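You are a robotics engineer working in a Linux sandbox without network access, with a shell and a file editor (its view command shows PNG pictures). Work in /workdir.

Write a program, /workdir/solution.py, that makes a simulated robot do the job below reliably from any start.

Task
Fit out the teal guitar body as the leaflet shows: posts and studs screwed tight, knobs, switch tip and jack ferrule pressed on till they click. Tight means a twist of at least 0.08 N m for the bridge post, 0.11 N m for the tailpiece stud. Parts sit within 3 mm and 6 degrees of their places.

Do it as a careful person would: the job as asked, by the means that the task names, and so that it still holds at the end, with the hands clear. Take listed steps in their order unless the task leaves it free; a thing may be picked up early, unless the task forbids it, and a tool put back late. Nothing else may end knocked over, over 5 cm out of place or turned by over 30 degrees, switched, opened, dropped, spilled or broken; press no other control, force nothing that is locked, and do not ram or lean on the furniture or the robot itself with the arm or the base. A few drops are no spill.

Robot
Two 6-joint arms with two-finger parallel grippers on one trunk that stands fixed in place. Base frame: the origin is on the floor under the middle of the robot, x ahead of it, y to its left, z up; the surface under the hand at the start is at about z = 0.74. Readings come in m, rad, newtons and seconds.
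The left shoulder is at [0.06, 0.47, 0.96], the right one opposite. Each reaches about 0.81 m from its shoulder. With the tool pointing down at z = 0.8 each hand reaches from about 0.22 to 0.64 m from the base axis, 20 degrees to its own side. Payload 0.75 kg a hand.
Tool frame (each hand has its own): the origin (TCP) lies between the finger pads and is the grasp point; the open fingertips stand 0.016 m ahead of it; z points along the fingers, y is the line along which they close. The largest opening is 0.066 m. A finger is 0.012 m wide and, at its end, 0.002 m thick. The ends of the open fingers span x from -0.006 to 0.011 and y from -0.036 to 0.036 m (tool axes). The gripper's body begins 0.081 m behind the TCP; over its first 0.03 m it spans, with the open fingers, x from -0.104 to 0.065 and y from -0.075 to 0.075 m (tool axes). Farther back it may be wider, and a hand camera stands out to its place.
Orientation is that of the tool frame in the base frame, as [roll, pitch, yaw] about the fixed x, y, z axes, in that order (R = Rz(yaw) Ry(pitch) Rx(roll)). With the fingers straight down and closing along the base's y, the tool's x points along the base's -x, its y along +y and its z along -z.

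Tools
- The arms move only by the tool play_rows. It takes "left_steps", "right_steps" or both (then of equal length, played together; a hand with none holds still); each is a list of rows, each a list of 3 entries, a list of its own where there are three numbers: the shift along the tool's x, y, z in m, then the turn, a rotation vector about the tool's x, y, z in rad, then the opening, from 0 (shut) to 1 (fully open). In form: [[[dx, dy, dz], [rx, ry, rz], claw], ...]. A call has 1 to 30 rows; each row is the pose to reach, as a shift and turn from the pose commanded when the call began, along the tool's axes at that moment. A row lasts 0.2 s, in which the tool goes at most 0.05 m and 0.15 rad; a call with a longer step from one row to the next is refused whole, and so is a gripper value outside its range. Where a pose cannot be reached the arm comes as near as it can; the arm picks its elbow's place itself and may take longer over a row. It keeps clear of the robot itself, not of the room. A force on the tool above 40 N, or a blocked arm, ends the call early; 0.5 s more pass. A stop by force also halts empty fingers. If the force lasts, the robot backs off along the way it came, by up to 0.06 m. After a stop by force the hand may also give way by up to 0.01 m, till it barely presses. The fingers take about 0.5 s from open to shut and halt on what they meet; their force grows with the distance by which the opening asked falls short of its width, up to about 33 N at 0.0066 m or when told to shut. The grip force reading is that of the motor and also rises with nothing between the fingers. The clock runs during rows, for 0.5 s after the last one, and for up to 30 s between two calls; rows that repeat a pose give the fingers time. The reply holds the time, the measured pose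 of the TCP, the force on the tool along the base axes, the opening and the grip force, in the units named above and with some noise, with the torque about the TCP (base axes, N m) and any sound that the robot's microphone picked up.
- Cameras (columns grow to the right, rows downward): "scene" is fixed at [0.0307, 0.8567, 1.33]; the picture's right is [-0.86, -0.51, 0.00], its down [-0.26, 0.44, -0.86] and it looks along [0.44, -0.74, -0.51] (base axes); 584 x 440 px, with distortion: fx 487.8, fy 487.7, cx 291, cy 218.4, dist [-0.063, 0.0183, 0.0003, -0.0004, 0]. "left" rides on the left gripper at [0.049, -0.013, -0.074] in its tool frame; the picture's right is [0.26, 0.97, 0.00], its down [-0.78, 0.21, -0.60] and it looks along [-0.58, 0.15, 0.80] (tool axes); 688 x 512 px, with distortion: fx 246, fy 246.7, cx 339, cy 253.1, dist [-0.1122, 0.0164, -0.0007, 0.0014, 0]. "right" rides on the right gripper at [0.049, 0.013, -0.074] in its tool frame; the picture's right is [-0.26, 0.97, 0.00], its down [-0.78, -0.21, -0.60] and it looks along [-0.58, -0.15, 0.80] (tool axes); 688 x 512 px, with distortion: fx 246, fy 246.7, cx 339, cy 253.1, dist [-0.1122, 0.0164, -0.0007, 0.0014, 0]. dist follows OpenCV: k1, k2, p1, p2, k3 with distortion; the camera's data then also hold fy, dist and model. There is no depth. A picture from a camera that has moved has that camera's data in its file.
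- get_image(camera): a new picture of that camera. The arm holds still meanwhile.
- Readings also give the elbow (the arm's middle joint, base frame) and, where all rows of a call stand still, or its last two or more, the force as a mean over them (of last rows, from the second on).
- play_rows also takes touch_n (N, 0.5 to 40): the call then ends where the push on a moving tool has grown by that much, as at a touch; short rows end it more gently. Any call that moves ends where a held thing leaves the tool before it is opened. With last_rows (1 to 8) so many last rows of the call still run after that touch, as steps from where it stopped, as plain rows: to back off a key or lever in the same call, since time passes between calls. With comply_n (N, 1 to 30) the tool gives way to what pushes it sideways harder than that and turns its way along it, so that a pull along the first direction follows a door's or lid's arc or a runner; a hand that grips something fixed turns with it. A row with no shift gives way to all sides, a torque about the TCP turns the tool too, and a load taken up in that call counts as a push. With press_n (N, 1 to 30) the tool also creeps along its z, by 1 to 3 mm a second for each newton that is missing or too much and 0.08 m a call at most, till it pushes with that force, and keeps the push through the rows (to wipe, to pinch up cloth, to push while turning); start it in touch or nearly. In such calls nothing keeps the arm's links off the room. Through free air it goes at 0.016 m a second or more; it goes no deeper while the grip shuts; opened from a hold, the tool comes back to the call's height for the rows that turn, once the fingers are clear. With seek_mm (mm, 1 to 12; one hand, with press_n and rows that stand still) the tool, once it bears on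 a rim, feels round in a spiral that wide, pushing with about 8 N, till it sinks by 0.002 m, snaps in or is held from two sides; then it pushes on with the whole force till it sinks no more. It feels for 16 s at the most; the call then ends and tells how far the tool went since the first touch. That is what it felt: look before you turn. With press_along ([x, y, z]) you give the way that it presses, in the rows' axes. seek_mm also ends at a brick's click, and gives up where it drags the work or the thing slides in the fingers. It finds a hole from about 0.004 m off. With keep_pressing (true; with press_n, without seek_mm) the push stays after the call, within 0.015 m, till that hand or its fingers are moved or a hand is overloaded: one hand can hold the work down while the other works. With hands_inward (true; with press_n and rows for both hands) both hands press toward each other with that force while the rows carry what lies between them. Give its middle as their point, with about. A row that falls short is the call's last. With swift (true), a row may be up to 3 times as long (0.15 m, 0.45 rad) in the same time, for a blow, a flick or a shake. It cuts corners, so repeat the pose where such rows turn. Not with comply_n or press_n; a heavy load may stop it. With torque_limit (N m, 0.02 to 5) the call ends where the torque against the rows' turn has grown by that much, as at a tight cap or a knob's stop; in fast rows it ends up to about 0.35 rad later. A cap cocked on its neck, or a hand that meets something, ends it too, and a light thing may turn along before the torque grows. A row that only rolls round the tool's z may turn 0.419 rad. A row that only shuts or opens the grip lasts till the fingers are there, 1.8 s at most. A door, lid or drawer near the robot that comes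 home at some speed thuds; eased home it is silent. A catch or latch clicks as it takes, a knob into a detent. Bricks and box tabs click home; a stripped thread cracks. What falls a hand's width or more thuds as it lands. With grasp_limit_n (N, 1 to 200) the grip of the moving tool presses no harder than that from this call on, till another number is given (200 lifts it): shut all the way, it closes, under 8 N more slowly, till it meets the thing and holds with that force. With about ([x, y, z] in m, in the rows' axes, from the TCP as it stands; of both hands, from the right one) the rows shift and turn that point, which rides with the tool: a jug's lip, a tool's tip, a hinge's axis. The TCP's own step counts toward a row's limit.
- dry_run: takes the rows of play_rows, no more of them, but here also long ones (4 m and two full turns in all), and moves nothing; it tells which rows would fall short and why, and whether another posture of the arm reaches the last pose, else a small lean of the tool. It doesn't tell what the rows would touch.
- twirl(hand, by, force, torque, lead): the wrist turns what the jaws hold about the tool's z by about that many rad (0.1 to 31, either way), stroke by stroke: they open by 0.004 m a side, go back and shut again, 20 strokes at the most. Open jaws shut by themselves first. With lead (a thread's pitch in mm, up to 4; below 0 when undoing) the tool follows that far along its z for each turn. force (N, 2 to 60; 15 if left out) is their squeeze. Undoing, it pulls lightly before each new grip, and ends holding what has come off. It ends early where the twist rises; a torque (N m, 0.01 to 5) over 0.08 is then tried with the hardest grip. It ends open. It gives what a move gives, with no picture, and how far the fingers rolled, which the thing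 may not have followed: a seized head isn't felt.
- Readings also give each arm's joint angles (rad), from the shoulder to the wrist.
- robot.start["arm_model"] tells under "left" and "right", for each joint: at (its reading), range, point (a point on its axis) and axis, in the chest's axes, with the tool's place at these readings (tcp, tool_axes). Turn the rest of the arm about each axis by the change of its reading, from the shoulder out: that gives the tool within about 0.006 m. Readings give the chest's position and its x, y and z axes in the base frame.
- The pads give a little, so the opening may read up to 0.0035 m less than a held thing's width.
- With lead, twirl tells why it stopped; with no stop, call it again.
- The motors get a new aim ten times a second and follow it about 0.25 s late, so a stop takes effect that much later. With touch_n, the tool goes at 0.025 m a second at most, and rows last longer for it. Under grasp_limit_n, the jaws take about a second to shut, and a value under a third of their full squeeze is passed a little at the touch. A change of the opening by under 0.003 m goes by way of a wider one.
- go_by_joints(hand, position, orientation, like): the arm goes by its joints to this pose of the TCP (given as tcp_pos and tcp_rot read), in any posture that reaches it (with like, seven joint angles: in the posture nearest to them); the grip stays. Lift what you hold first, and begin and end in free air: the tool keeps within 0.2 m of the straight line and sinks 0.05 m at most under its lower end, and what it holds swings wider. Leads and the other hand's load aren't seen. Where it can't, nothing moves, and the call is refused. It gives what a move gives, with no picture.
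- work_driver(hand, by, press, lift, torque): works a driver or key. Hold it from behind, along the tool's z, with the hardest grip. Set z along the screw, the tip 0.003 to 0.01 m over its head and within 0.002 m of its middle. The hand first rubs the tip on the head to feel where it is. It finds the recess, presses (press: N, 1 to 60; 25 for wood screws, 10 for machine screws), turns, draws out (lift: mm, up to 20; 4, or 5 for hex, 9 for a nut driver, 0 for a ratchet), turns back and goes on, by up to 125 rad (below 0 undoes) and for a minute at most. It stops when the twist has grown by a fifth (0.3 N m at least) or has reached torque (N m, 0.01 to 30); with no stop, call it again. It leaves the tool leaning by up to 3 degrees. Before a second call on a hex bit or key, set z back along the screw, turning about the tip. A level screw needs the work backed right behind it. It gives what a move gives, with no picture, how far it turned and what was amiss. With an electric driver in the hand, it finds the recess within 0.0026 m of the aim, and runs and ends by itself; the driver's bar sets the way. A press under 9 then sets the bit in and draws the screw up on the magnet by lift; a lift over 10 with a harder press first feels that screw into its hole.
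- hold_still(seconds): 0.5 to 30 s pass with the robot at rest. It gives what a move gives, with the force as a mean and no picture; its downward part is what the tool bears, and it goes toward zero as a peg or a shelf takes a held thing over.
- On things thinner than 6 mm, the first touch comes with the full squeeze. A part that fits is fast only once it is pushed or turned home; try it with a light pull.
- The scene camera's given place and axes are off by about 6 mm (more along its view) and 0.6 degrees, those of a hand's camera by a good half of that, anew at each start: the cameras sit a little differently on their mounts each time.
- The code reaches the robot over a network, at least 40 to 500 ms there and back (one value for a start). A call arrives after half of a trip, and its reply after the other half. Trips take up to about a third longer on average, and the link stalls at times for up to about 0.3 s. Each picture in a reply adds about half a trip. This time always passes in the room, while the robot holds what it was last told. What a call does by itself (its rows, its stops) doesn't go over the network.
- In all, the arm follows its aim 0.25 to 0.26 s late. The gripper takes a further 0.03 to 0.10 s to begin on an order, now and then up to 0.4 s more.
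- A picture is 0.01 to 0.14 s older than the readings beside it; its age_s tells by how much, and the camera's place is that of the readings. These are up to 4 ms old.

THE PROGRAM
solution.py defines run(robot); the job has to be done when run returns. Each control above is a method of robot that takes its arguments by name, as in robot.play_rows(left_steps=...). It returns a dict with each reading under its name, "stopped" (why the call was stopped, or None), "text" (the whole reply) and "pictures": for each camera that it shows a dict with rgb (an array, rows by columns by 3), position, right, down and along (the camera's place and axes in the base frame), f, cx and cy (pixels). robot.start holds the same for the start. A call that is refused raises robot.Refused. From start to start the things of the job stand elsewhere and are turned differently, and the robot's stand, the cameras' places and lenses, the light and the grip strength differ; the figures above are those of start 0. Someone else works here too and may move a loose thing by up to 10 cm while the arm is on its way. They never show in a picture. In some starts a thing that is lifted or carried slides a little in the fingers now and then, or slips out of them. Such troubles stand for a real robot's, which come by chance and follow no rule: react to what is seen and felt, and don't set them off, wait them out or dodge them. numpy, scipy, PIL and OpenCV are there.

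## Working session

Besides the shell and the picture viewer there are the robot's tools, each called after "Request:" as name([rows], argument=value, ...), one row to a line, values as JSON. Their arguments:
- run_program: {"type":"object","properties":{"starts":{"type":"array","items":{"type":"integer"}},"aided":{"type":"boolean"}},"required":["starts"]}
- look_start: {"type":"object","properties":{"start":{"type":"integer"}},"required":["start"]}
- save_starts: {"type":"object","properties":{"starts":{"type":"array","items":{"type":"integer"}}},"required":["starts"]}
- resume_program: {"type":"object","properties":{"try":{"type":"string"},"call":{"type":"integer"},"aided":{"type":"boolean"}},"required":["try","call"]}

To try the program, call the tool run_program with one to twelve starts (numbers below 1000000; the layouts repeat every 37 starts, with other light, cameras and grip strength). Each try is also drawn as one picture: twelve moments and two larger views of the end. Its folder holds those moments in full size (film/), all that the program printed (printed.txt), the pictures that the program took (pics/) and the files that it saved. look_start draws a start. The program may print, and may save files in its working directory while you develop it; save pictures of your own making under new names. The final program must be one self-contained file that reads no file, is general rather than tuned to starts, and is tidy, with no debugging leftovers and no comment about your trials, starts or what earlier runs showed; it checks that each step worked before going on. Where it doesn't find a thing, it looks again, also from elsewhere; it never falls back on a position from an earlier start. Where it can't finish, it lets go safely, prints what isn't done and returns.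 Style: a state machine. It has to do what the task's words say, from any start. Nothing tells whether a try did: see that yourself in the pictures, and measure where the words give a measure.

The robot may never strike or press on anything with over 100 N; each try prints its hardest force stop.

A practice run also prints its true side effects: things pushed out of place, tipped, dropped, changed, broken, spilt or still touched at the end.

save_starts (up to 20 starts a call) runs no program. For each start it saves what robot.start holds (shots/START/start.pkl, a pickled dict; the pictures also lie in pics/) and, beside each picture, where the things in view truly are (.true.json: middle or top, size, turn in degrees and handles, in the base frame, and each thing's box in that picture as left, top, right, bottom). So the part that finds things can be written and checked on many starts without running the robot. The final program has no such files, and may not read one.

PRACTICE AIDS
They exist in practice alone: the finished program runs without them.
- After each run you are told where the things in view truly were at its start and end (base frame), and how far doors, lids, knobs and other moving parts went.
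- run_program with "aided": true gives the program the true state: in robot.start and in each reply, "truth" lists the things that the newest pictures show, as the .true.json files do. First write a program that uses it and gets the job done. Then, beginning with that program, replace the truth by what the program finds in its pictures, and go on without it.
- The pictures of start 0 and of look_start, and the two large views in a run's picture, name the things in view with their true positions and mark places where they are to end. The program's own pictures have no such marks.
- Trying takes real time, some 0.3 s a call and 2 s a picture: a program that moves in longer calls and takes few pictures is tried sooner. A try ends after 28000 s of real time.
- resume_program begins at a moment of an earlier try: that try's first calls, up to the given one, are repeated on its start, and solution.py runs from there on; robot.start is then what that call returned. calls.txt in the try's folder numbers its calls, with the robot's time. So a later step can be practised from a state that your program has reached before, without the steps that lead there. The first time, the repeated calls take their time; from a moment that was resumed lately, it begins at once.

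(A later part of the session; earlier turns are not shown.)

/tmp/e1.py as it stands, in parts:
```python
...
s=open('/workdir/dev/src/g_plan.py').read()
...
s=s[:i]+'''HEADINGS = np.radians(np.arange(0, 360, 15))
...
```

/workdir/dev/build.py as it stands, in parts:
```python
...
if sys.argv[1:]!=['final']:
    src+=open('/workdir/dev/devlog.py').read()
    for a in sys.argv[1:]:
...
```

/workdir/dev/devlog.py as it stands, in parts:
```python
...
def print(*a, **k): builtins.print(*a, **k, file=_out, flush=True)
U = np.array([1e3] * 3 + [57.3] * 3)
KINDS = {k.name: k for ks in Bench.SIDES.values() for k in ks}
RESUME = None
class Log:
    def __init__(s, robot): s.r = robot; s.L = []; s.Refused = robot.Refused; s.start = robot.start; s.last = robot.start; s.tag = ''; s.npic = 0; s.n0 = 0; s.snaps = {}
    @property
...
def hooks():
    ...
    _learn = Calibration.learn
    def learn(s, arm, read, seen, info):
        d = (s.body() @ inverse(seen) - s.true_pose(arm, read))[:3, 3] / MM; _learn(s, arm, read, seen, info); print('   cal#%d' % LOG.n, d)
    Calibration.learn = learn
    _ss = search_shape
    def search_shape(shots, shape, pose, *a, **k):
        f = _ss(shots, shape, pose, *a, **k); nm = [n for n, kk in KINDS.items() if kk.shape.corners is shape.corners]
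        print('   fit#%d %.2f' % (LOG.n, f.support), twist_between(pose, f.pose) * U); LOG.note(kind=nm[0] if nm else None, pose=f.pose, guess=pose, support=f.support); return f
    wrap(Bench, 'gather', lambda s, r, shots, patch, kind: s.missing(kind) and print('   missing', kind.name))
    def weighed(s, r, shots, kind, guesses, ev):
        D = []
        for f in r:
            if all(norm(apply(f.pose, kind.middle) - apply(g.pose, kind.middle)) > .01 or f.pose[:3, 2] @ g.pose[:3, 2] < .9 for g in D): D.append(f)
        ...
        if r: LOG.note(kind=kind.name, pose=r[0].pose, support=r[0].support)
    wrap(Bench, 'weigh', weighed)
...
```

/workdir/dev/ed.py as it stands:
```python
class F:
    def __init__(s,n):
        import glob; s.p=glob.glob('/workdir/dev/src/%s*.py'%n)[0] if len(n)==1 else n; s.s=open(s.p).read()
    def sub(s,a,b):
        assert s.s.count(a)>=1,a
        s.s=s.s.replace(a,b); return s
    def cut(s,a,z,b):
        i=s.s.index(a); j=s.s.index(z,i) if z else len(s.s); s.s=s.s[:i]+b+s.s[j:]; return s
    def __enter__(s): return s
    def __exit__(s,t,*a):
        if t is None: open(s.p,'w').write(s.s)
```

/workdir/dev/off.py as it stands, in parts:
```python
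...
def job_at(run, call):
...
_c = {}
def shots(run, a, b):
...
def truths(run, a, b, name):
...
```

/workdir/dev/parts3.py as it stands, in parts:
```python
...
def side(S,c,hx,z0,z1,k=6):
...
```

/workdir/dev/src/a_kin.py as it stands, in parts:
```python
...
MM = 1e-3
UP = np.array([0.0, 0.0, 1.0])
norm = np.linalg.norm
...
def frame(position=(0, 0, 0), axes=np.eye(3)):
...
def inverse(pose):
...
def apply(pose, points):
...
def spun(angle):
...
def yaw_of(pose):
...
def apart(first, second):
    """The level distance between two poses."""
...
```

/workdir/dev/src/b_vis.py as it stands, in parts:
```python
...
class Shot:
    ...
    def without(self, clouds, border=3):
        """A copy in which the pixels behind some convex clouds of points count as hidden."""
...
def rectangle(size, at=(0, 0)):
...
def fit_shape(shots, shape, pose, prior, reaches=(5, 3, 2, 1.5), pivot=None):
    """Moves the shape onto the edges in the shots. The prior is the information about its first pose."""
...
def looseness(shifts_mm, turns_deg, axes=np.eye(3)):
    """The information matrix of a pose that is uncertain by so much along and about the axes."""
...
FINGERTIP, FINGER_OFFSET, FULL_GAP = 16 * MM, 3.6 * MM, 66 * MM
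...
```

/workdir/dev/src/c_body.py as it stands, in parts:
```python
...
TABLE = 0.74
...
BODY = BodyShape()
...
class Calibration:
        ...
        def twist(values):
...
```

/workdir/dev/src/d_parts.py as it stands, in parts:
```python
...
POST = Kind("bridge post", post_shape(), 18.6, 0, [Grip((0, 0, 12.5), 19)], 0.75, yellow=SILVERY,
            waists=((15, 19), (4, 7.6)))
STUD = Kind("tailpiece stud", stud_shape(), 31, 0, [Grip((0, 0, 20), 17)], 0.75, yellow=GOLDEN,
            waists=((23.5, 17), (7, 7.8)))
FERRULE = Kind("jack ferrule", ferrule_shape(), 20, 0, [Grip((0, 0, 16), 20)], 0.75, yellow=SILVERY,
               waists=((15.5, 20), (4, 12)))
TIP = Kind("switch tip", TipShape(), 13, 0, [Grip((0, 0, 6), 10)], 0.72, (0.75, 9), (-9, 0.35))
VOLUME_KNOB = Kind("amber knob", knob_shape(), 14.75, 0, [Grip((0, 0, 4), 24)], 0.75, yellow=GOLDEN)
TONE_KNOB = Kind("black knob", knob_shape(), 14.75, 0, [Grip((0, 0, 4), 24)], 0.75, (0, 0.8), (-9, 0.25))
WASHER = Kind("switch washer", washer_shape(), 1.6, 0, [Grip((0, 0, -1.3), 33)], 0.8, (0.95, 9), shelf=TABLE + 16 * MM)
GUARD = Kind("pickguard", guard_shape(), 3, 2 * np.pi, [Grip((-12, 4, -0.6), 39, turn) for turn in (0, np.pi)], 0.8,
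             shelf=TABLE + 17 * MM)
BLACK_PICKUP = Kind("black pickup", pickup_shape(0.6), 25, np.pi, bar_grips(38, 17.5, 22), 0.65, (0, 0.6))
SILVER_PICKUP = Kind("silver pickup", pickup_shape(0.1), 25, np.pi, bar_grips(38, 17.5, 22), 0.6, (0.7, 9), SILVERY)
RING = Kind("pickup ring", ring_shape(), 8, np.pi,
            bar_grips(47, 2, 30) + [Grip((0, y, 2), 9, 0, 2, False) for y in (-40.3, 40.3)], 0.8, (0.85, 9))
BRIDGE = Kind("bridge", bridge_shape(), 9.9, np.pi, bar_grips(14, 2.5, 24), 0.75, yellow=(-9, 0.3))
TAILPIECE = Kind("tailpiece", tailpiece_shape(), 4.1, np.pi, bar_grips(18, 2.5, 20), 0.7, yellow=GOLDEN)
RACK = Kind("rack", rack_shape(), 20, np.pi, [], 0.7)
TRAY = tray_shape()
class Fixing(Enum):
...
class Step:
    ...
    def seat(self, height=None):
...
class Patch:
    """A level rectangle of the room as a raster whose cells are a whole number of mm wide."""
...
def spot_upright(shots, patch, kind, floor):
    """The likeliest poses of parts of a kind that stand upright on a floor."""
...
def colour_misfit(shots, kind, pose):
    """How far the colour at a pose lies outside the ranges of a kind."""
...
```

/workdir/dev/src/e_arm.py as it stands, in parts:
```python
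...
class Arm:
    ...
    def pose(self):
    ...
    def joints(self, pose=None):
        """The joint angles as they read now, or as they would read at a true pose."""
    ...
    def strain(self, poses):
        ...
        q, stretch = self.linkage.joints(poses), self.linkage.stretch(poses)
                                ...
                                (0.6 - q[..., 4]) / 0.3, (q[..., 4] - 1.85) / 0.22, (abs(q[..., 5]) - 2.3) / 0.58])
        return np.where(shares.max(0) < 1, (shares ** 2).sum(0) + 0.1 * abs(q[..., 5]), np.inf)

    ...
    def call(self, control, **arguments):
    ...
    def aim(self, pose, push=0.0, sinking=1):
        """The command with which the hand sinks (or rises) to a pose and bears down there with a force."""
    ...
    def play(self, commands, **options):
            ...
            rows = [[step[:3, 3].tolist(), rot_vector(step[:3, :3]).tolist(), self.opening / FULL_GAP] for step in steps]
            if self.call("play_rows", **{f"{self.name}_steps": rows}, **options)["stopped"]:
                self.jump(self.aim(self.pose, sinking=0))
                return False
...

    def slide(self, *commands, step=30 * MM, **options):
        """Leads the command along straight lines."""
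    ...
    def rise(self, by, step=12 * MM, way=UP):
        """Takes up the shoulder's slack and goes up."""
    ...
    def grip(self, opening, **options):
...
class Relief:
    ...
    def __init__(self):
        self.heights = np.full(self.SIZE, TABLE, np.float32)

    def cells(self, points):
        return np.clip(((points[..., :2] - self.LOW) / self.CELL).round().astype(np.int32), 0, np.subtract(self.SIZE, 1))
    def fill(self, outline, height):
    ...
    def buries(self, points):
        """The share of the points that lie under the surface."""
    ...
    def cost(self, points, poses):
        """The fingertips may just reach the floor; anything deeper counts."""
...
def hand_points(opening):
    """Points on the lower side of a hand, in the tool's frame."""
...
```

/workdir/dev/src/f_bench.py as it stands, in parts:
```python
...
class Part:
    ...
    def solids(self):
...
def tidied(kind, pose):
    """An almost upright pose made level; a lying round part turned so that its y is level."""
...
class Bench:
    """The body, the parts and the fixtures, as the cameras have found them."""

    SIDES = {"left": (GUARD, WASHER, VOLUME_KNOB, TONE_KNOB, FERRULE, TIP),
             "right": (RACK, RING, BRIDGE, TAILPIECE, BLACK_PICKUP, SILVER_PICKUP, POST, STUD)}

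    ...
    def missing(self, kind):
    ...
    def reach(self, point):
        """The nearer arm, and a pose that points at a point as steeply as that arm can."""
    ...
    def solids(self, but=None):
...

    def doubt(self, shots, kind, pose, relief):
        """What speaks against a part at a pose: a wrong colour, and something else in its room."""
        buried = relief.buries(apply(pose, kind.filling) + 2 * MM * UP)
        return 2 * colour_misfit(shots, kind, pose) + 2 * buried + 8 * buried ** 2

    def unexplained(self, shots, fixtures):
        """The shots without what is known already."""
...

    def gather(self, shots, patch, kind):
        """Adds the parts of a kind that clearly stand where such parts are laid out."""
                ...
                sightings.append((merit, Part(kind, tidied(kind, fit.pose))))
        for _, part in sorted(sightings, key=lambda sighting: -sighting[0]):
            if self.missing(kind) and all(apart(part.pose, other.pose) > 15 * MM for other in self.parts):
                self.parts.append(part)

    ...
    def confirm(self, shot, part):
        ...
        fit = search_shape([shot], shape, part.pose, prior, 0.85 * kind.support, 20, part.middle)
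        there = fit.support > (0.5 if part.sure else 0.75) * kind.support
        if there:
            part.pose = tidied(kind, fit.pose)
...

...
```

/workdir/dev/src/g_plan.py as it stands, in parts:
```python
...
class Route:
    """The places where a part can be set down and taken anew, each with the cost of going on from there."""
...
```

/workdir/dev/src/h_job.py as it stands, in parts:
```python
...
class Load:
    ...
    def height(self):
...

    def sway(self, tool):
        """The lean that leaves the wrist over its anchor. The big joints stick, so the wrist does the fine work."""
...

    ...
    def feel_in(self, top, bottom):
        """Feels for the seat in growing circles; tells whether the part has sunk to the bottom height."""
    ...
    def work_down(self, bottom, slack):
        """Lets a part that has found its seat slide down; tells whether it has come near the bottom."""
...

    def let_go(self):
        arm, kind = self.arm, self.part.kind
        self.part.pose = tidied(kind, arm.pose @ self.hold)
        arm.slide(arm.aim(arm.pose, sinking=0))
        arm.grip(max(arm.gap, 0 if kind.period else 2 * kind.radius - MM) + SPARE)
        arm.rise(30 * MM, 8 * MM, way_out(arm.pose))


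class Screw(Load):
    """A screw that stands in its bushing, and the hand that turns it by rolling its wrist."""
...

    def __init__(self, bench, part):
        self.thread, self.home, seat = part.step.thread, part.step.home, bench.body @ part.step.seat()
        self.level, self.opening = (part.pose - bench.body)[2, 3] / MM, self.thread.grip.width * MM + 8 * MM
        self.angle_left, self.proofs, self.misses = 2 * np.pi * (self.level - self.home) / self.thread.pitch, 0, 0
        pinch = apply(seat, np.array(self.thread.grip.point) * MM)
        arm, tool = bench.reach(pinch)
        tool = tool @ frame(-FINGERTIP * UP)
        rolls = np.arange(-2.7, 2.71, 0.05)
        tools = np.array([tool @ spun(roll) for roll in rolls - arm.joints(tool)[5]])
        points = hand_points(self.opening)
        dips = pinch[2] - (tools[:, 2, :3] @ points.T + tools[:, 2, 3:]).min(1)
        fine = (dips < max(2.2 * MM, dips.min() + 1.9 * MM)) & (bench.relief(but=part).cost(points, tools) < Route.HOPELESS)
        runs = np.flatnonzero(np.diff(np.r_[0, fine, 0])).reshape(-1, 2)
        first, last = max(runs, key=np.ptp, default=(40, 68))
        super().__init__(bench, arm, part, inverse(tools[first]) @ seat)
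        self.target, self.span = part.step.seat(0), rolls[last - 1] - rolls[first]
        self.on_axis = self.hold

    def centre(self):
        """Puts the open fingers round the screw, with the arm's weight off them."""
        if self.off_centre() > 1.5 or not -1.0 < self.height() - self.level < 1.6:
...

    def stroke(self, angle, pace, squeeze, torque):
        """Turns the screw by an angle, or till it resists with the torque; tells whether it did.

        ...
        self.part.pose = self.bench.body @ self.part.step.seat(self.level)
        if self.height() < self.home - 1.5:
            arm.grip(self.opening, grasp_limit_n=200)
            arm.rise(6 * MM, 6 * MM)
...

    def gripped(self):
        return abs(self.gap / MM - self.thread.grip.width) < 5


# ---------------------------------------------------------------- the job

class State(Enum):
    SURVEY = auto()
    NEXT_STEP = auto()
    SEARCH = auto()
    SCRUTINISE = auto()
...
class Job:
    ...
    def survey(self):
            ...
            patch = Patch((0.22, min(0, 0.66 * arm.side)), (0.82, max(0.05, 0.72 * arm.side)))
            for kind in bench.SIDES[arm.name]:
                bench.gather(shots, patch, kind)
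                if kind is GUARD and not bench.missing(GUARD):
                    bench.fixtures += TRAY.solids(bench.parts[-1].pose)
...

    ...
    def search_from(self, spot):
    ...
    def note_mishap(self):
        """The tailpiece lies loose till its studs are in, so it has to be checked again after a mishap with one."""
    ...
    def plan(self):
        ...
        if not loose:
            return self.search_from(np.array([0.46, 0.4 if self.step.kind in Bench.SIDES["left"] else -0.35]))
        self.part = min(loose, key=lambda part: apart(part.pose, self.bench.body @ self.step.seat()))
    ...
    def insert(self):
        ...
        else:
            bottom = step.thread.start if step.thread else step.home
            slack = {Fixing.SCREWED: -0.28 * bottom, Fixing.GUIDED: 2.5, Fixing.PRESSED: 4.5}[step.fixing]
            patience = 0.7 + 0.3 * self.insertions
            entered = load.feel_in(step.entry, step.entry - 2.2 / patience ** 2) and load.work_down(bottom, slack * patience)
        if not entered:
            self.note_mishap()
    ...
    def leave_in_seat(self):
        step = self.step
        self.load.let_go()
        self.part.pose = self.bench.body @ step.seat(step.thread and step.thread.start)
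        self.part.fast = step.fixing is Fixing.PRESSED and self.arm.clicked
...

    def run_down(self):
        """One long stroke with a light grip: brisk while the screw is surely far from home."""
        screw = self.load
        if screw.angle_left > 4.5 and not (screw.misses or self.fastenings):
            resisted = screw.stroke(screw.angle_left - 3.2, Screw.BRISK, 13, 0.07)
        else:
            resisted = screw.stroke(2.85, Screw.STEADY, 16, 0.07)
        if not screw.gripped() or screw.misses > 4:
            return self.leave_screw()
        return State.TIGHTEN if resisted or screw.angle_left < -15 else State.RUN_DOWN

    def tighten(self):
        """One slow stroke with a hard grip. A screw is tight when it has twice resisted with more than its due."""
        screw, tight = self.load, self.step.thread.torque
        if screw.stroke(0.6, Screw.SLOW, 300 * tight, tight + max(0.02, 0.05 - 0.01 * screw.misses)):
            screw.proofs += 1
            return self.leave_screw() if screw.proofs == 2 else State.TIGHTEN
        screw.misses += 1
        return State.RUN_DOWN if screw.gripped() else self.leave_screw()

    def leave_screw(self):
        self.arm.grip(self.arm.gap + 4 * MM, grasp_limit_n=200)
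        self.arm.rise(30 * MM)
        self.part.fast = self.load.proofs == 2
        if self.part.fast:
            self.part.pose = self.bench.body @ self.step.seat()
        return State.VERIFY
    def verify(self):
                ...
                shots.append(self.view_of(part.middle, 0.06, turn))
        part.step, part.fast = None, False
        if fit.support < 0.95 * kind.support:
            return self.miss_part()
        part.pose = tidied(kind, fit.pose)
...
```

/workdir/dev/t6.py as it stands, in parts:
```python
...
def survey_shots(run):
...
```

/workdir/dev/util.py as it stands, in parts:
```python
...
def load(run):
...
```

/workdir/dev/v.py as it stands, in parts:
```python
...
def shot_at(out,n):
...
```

```bash
cd /workdir/dev; cat > t11.py <<'EOF'
# survey merits, joint against per-shot
from t6 import *
rows=[]
for run in sys.argv[1:]:
    R,n=survey_shots(run); job=job_at(run,n+1); b=job.bench; old=list(b.parts); b.parts=[]; b.fixtures=[]
    for arm in b.arms:
        S=R[arm.name]; S=S[2:]+S[:2]
        S=[s.without([apply(b.body,BODY.rim*MM)],1) for s in S]
        patch=Patch((0.22,min(0,0.66*arm.side)),(0.82,max(0.05,0.72*arm.side)))
        for kind in b.SIDES[arm.name]:
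            relief=b.relief(); U=b.unexplained(S,b.fixtures if kind.shelf==TABLE else []); T=[t['centre'][:2] for t in truths(run,0,n,kind.name)]+[p.pose[:2,3] for p in old if p.kind is kind]; o=[]
            for g in spot_upright(U,patch,kind,kind.shelf)+spot_upright(S,patch,kind,kind.shelf):
                f=fit_shape(S,kind.shape,g,looseness((3,3,1),(0.3,0.3,3)),(3,2,1.5))
                if f.length<60 or any(apart(f.pose,q)<.004 for q in o): continue
                o.append(f.pose)
                E=[fit_shape([s],kind.shape,f.pose,looseness((1,1,.3),(.1,.1,.5)),(3,2,1.5)) for s in S]
                rows.append((run,kind.name,any(norm(t-f.pose[:2,3])<.017 for t in T),f.pose[:2,3],f.support/kind.support,[(e.support/kind.support,e.length) for e in E],b.doubt(S,kind,f.pose,relief)))
            b.parts+=[p for p in old if p.kind is kind]
            if kind is GUARD and not b.missing(GUARD): b.fixtures+=TRAY.solids(b.parts[-1].pose)
pickle.dump(rows,open('/tmp/m%s.pkl'%sys.argv[1],'wb'))
EOF
(python3 t11.py 022_start{2,6,8,10,12,13} &  python3 t11.py 022_start{14,15} 021_start{0,5,7,9,11}; wait); cat > t12.py <<'EOF'
import pickle,glob,numpy as np
rows=sum((pickle.load(open(f,'rb')) for f in glob.glob('/tmp/m0*.pkl')),[])
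def per(r,p=1):
    a=np.array(r[5]); return a[:,0]@a[:,1]**p/(a[:,1]**p).sum()
for k in sorted({r[1] for r in rows}):
    print('%-15s'%k,end='')
    for m in (lambda r:r[4]-r[6],lambda r:per(r)-r[6]):
        R=sorted((r for r in rows if r[1]==k),key=lambda r:-m(r)); K=[]
        for r in R:
            if not any(q[0]==r[0] and np.linalg.norm(q[3]-r[3])<.03 for q in K): K.append(r)
        print(' | T',' '.join('%.2f'%m(r) for r in [r for r in K if r[2]][::-1][:3]),'F',' '.join('%.2f'%m(r) for r in [r for r in K if not r[2]][:3]),end='')
    print(' ',[(r[0][9:],(r[3]*1e3).astype(int).tolist()) for r in K if not r[2]][:2])
EOF
python3 t12.py
```

```text
amber knob      | T 0.57 0.63 0.73 F 1.13 0.92 0.87 | T 0.62 0.63 0.80 F 1.20 1.00 0.92  [('8', [430, 370]), ('8', [412, 309])]
black knob      | T -7.09 0.70 0.80 F 1.04 0.53 0.48 | T -7.09 0.70 0.81 F 1.10 0.55 0.51  [('8', [553, 472]), ('15', [798, 363])]
black pickup    | T 0.74 0.82 0.96 F 0.56 0.07 -0.18 | T 0.91 0.95 0.97 F 0.58 0.11 -0.14  [('0', [673, -286]), ('12', [294, -143])]
bridge          | T 0.82 0.89 0.93 F 0.49 0.38 0.37 | T 0.83 0.98 0.98 F 0.53 0.41 0.38  [('0', [385, -262]), ('11', [238, -301])]
bridge post     | T 0.50 0.68 0.76 F 0.49 0.46 0.46 | T 0.59 0.71 0.78 F 0.53 0.46 0.46  [('0', [719, -50]), ('9', [684, -43])]
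jack ferrule    | T 0.67 0.89 1.07 F 1.04 0.64 0.56 | T 0.89 1.09 1.12 F 1.09 0.75 0.65  [('8', [744, 268]), ('13', [664, 322])]
pickguard       | T 0.67 0.81 0.89 F 1.03 0.46 0.42 | T 0.92 1.01 1.03 F 1.14 0.47 0.44  [('8', [587, 341]), ('9', [376, 592])]
pickup ring     | T 0.75 0.79 0.87 F  | T 0.95 1.01 1.01 F   []
rack            | T 0.86 0.91 1.00 F 0.92 0.88 0.88 | T 1.05 1.18 1.18 F 0.97 0.91 0.91  [('8', [568, -416]), ('12', [523, -178])]
silver pickup   | T 0.76 0.82 0.89 F 0.93 0.78 0.75 | T 0.92 1.04 1.04 F 0.95 0.88 0.85  [('9', [304, -342]), ('8', [471, -304])]
switch tip      | T 0.62 0.69 0.72 F 0.61 0.58 0.56 | T 0.71 0.74 0.77 F 0.74 0.65 0.63  [('13', [387, 447]), ('15', [701, 362])]
switch washer   | T 0.78 0.78 0.92 F 1.14 0.45 0.40 | T 1.07 1.11 1.12 F 1.19 0.49 0.41  [('8', [510, 394]), ('8', [513, 287])]
tailpiece       | T 0.80 0.92 0.96 F 0.33 0.32 0.29 | T 0.93 0.95 0.98 F 0.35 0.34 0.33  [('12', [352, -323]), ('12', [497, -212])]
tailpiece stud  | T 0.52 0.57 0.66 F 0.59 0.59 0.51 | T 0.54 0.95 0.99 F 0.71 0.58 0.56  [('12', [388, -325]), ('2', [421, -242])]
```

```bash
cd /workdir/dev; cat > /tmp/e3.py <<'EOF'
import sys; sys.path.insert(0,'/workdir/dev')
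from ed import *
with F('f') as f:
    f.sub('''        self.heights = np.full(self.SIZE, TABLE, np.float32)
''','''        self.heights = np.full(self.SIZE, TABLE, np.float32)
''') if 0 else None
    f.cut('    SIDES = {','    def __init__','''    # The kinds that are laid out on each side. Those of a group look alike.
    SIDES = {"left": ([GUARD], [WASHER], [VOLUME_KNOB, TONE_KNOB, FERRULE], [TIP]),
             "right": ([RACK], [RING], [BRIDGE, TAILPIECE], [BLACK_PICKUP, SILVER_PICKUP], [POST, STUD])}
    WRONG_COLOUR = 0.15

''')
    f.cut('    def doubt(self, shots','    def unexplained','''    def doubt(self, shots, kind, pose, relief):
        """What speaks against a part at a pose: a wrong colour, and something else in its room."""
        buried, misfit = relief.buries(apply(pose, kind.filling) + 2 * MM * UP), colour_misfit(shots, kind, pose)
        return 2 * misfit + 50 * max(0, misfit - self.WRONG_COLOUR) + 2 * buried + 8 * buried ** 2

''')
    f.cut('    def gather(','        for _, part in sorted','''    def gather(self, shots, patch, kinds):
        """Adds the parts of some kinds that clearly stand where such parts are laid out."""
        relief, sightings = self.relief(), []
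        rough, fine = looseness((3, 3, 1), (0.3, 0.3, 3)), looseness((1, 1, 0.3), (0.1, 0.1, 0.5))
        for kind in kinds:
            rest = self.unexplained(shots, self.fixtures if kind.shelf == TABLE else [])
            for guess in spot_upright(rest, patch, kind, kind.shelf) + spot_upright(shots, patch, kind, kind.shelf):
                pose = fit_shape(shots, kind.shape, guess, rough, (3, 2, 1.5)).pose
                fits = [fit_shape([shot], kind.shape, pose, fine, (3, 2, 1.5)) for shot in shots]
                support = sum(fit.support * fit.length for fit in fits) / max(80, sum(fit.length for fit in fits))
                merit = support / kind.support - self.doubt(shots, kind, pose, relief)
                if merit > 0.68:
                    sightings.append((merit, Part(kind, tidied(kind, pose))))
''')
    f.sub('''        there = fit.support > (0.5 if part.sure else 0.75) * kind.support
''','''        there = (fit.support > 0.5 * kind.support if part.sure else
                 fit.support > 0.75 * kind.support and colour_misfit([shot], kind, fit.pose) < self.WRONG_COLOUR)
''')
with F('e') as f:
    f.sub('''        self.heights = np.full(self.SIZE, TABLE, np.float32)
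''','''        self.heights = np.full(self.SIZE, TABLE, np.float32)
        self.fill(rectangle((0.335, 1.32)), 0.835)      # the robot's own stand
''')
    f.sub('''(shares ** 2).sum(0) + 0.1''','''(shares ** 2 + 8 * shares ** 12).sum(0) + 0.1''')
    f.sub('''            if self.call("play_rows", **{f"{self.name}_steps": rows}, **options)["stopped"]:
''','''            reply = self.call("play_rows", **{f"{self.name}_steps": rows}, **options)
            if reply["stopped"] or "out of reach" in reply["text"]:
''')
with F('h') as f:
    f.sub('''            for kind in bench.SIDES[arm.name]:
                bench.gather(shots, patch, kind)
                if kind is GUARD and not bench.missing(GUARD):''','''            for kinds in bench.SIDES[arm.name]:
                bench.gather(shots, patch, kinds)
                if GUARD in kinds and not bench.missing(GUARD):''')
    f.sub('''            return self.search_from(np.array([0.46, 0.4 if self.step.kind in Bench.SIDES["left"] else -0.35]))''',
'''            left = any(self.step.kind in kinds for kinds in Bench.SIDES["left"])
            return self.search_from(np.array([0.46, 0.4 if left else -0.35]))''')
    f.sub('''    def sway(self, tool):''','''    def overhang(self):
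        """How many mm the fingertips reach below the part's base."""
        return -apply(inverse(self.hold), hand_points(self.arm.gap))[:, 2].min() / MM

    def sway(self, tool):''')
    f.sub('''            bottom = step.thread.start if step.thread else step.home
''','''            bottom = max(step.thread.start if step.thread else step.home, load.overhang())
''')
    f.sub('''            entered = load.feel_in(step.entry, step.entry - 2.2 / patience ** 2) and load.work_down(bottom, slack * patience)
''','''            entered = (load.feel_in(step.entry, max(step.entry - 2.2 / patience ** 2, bottom + 0.7))
                       and load.work_down(bottom, slack * patience))
''')
    f.sub('''        arm.slide(arm.aim(arm.pose, sinking=0))
        arm.grip(max(''','''        arm.slide(arm.aim(arm.pose, sinking=bearing))
        arm.grip(max(''')
    f.sub('''    def let_go(self):
''','''    def let_go(self, bearing=0.0):
''')
    f.sub('''        step = self.step
        self.load.let_go()
''','''        step = self.step
        self.load.let_go(bearing=0.5 * (step.fixing is Fixing.PRESSED))
''')
    f.sub('''        part.step, part.fast = None, False
''','''        part.step, part.fast = None, False
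        self.note_mishap()
''')
    # screws
    f.cut('''    def __init__(self, bench, part):
        self.thread''','''    def centre(self)''','''    def __init__(self, bench, part):
        self.thread, self.home, seat = part.step.thread, part.step.home, bench.body @ part.step.seat()
        self.level, self.opening = (part.pose - bench.body)[2, 3] / MM, self.thread.grip.width * MM + 8 * MM
        self.angle_left = 2 * np.pi * (self.level - self.home) / self.thread.pitch
        self.stalls = self.slips = 0    # how often it has stopped a hard stroke, and let one slip
        pinch = apply(seat, np.array(self.thread.grip.point) * MM)
        arm, tool = bench.reach(pinch)
        tool = tool @ frame(-FINGERTIP * UP)
        rolls = np.arange(-2.7, 2.71, 0.05)
        tools = np.array([tool @ spun(roll) for roll in rolls - arm.joints(tool)[5]])
        points, relief = hand_points(self.opening), bench.relief(but=part)
        dips = pinch[2] - (tools[:, 2, :3] @ points.T + tools[:, 2, 3:]).min(1)
        fine = (dips < max(2.2 * MM, dips.min() + 1.9 * MM)) & (relief.cost(points, tools) < Route.HOPELESS)
        runs = np.flatnonzero(np.diff(np.r_[0, fine, 0])).reshape(-1, 2)
        first, last = max(runs, key=np.ptp, default=(40, 68))
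        super().__init__(bench, arm, part, inverse(tools[first]) @ seat)
        self.target, self.on_axis = part.step.seat(0), self.hold
        self.span, self.dip = rolls[last - 1] - rolls[first], dips[first:last].max() / MM

''')
    f.sub('''        if self.height() < self.home - 1.5:
''','''        if self.height() - self.dip < self.home - 1.5:
''')
    f.sub('''    def gripped(self):
        return abs(self.gap / MM - self.thread.grip.width) < 5
''','''    def gripped(self):
        return abs(self.gap / MM - self.thread.grip.width) < 5

    def near_home(self):
        return self.angle_left < 4.5

    def tight(self):
        """Even a hard grip slips only at more than the due twist."""
        return 3 * self.stalls + 2 * self.slips > 4
''')
    f.cut('''    def run_down(self):''','''        if self.part.fast:
            self.part.pose''','''    def run_down(self):
        """One stroke with a light grip: long and brisk while the screw is surely far from home."""
        screw = self.load
        if screw.near_home() or self.fastenings > 1:
            resisted = screw.stroke(1.7, Screw.STEADY, 21, 0.07)
        else:
            resisted = screw.stroke(screw.angle_left - 3.2, Screw.BRISK, 13, 0.07)
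        if not screw.gripped():
            return self.leave_screw()
        return State.TIGHTEN if resisted or screw.angle_left < -9 else State.RUN_DOWN

    def tighten(self):
        """One slow stroke with a hard grip, which stalls where the screw resists with more than its due twist."""
        screw, due = self.load, self.step.thread.torque
        stalled = screw.stroke(0.6, Screw.SLOW, 300 * due, due + 0.045 - 0.0125 * screw.slips)
        screw.stalls += stalled
        screw.slips += not stalled and screw.gripped() and screw.near_home()
        if screw.tight() or not screw.gripped():
            return self.leave_screw()
        return State.TIGHTEN if stalled else State.RUN_DOWN

    def leave_screw(self):
        self.arm.grip(self.arm.gap + 4 * MM, grasp_limit_n=200)
        self.arm.rise(30 * MM)
        self.part.fast = self.load.tight()
''')
with F('/workdir/dev/devlog.py') as f:
    f.sub("KINDS = {k.name: k for ks in Bench.SIDES.values() for k in ks}","KINDS = {k.name: k for gs in Bench.SIDES.values() for ks in gs for k in ks}")
    f.sub("lambda s, r, shots, patch, kind: s.missing(kind) and print('   missing', kind.name))","lambda s, r, shots, patch, kinds: [print('   missing', kind.name) for kind in kinds if s.missing(kind)])")
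with F('/workdir/dev/v.py') as f:
    f.sub("KINDS = {k.name: k for ks in Bench.SIDES.values() for k in ks}","KINDS = {k.name: k for gs in Bench.SIDES.values() for ks in gs for k in ks}")
EOF
python3 /tmp/e3.py; cat > t13.py <<'EOF'
# survey regression with the real gather
from off import *
import off
for run in sys.argv[1:]:
    shots(run,0,1); L,out=off._c[run]; ns=[n for n in sorted(out) if out[n][2] and out[n][0]['tag']=='SURVEY']; n=max(ns)
    b=job_at(run,n+1).bench; old=list(b.parts); b.parts=[]; b.fixtures=[]; o=run; t=time.time()
    for arm in b.arms:
        k=[n for n in ns if out[n][0]['args']['camera']==arm.name]; S=[shot_at(out,n) for n in k]; S=S[2:]+S[:2]
        B=out[k[-1]][2]['body']; b.calibration.state[:4]=np.r_[B[:3,3],yaw_of(B)]
        S=[s.without([apply(b.body,BODY.rim*MM)],1) for s in S]
        patch=Patch((0.22,min(0,0.66*arm.side)),(0.82,max(0.05,0.72*arm.side)))
        for kinds in b.SIDES[arm.name]:
            b.gather(S,patch,kinds)
            if GUARD in kinds and not b.missing(GUARD): b.fixtures+=TRAY.solids(b.parts[-1].pose)
            o+=''.join(' -'+kk.name for kk in kinds if b.missing(kk))
    for p in b.parts:
        if not any(q.kind is p.kind and apart(q.pose,p.pose)<.03 for q in old): o+=' NEW %s %s'%(p.kind.name,(p.pose[:2,3]/MM).round())
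    print(o,'%.0fs'%(time.time()-t),flush=True)
EOF
(python3 t13.py 022_start{2,6,8,10,12,13} 018_start1 &  python3 t13.py 022_start{14,15} 021_start{0,5,7,9,11} 017_start3; wait) 2>&1 | tail -30
```

```text
022_start14 -amber knob -black knob -bridge NEW black knob [312. 422.] 49s
022_start2 -amber knob -black knob -black pickup -tailpiece stud 50s
022_start6 -amber knob -black knob -black pickup -bridge post 54s
022_start15 -amber knob -black knob 56s
021_start0 -amber knob -black knob -black pickup 54s
022_start8 -amber knob -black pickup -tailpiece stud NEW jack ferrule [744. 268.] 55s
021_start5 -amber knob -black knob 52s
022_start10 -black knob -bridge post 55s
021_start7 -amber knob -black knob -bridge -black pickup -bridge post 57s
022_start12 -jack ferrule -black pickup -bridge post 57s
022_start13 -black knob -black pickup NEW jack ferrule [665. 322.] NEW switch tip [387. 447.] NEW tailpiece stud [ 273. -320.] 47s
021_start9 -amber knob -black knob -bridge -black pickup -bridge post 51s
018_start1 -amber knob -black knob -bridge -black pickup -bridge post 57s
021_start11 -amber knob -black knob -bridge 61s
017_start3 -amber knob -black knob -bridge post 52s
```

```bash
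cd /workdir/dev; sed -i 's/if self.missing(kind) and all(apart(part.pose/if self.missing(part.kind) and all(apart(part.pose/' src/f_bench.py; export OMP_NUM_THREADS=1 OPENBLAS_NUM_THREADS=1; (python3 t13.py 022_start{2,6,8,10,12,13} 018_start1 &  python3 t13.py 022_start{14,15} 021_start{0,5,7,9,11} 017_start3; wait) 2>&1 | tail -30
```

```text
022_start2 -tailpiece stud 58s
022_start14 -amber knob NEW black knob [312. 422.] 58s
022_start6 -bridge post 50s
022_start15 54s
022_start8 -tailpiece stud NEW jack ferrule [744. 268.] 49s
021_start0 53s
022_start10 53s
021_start5 47s
021_start7 NEW bridge post [ 591. -498.] 47s
022_start12 -jack ferrule 54s
021_start9 55s
022_start13 NEW jack ferrule [665. 322.] NEW switch tip [387. 447.] NEW tailpiece stud [ 273. -320.] 54s
021_start11 52s
018_start1 52s
017_start3 52s
```

```bash
cd /workdir/dev; python3 build.py; cp -r src old/src_023
```

```text
(no output)
```

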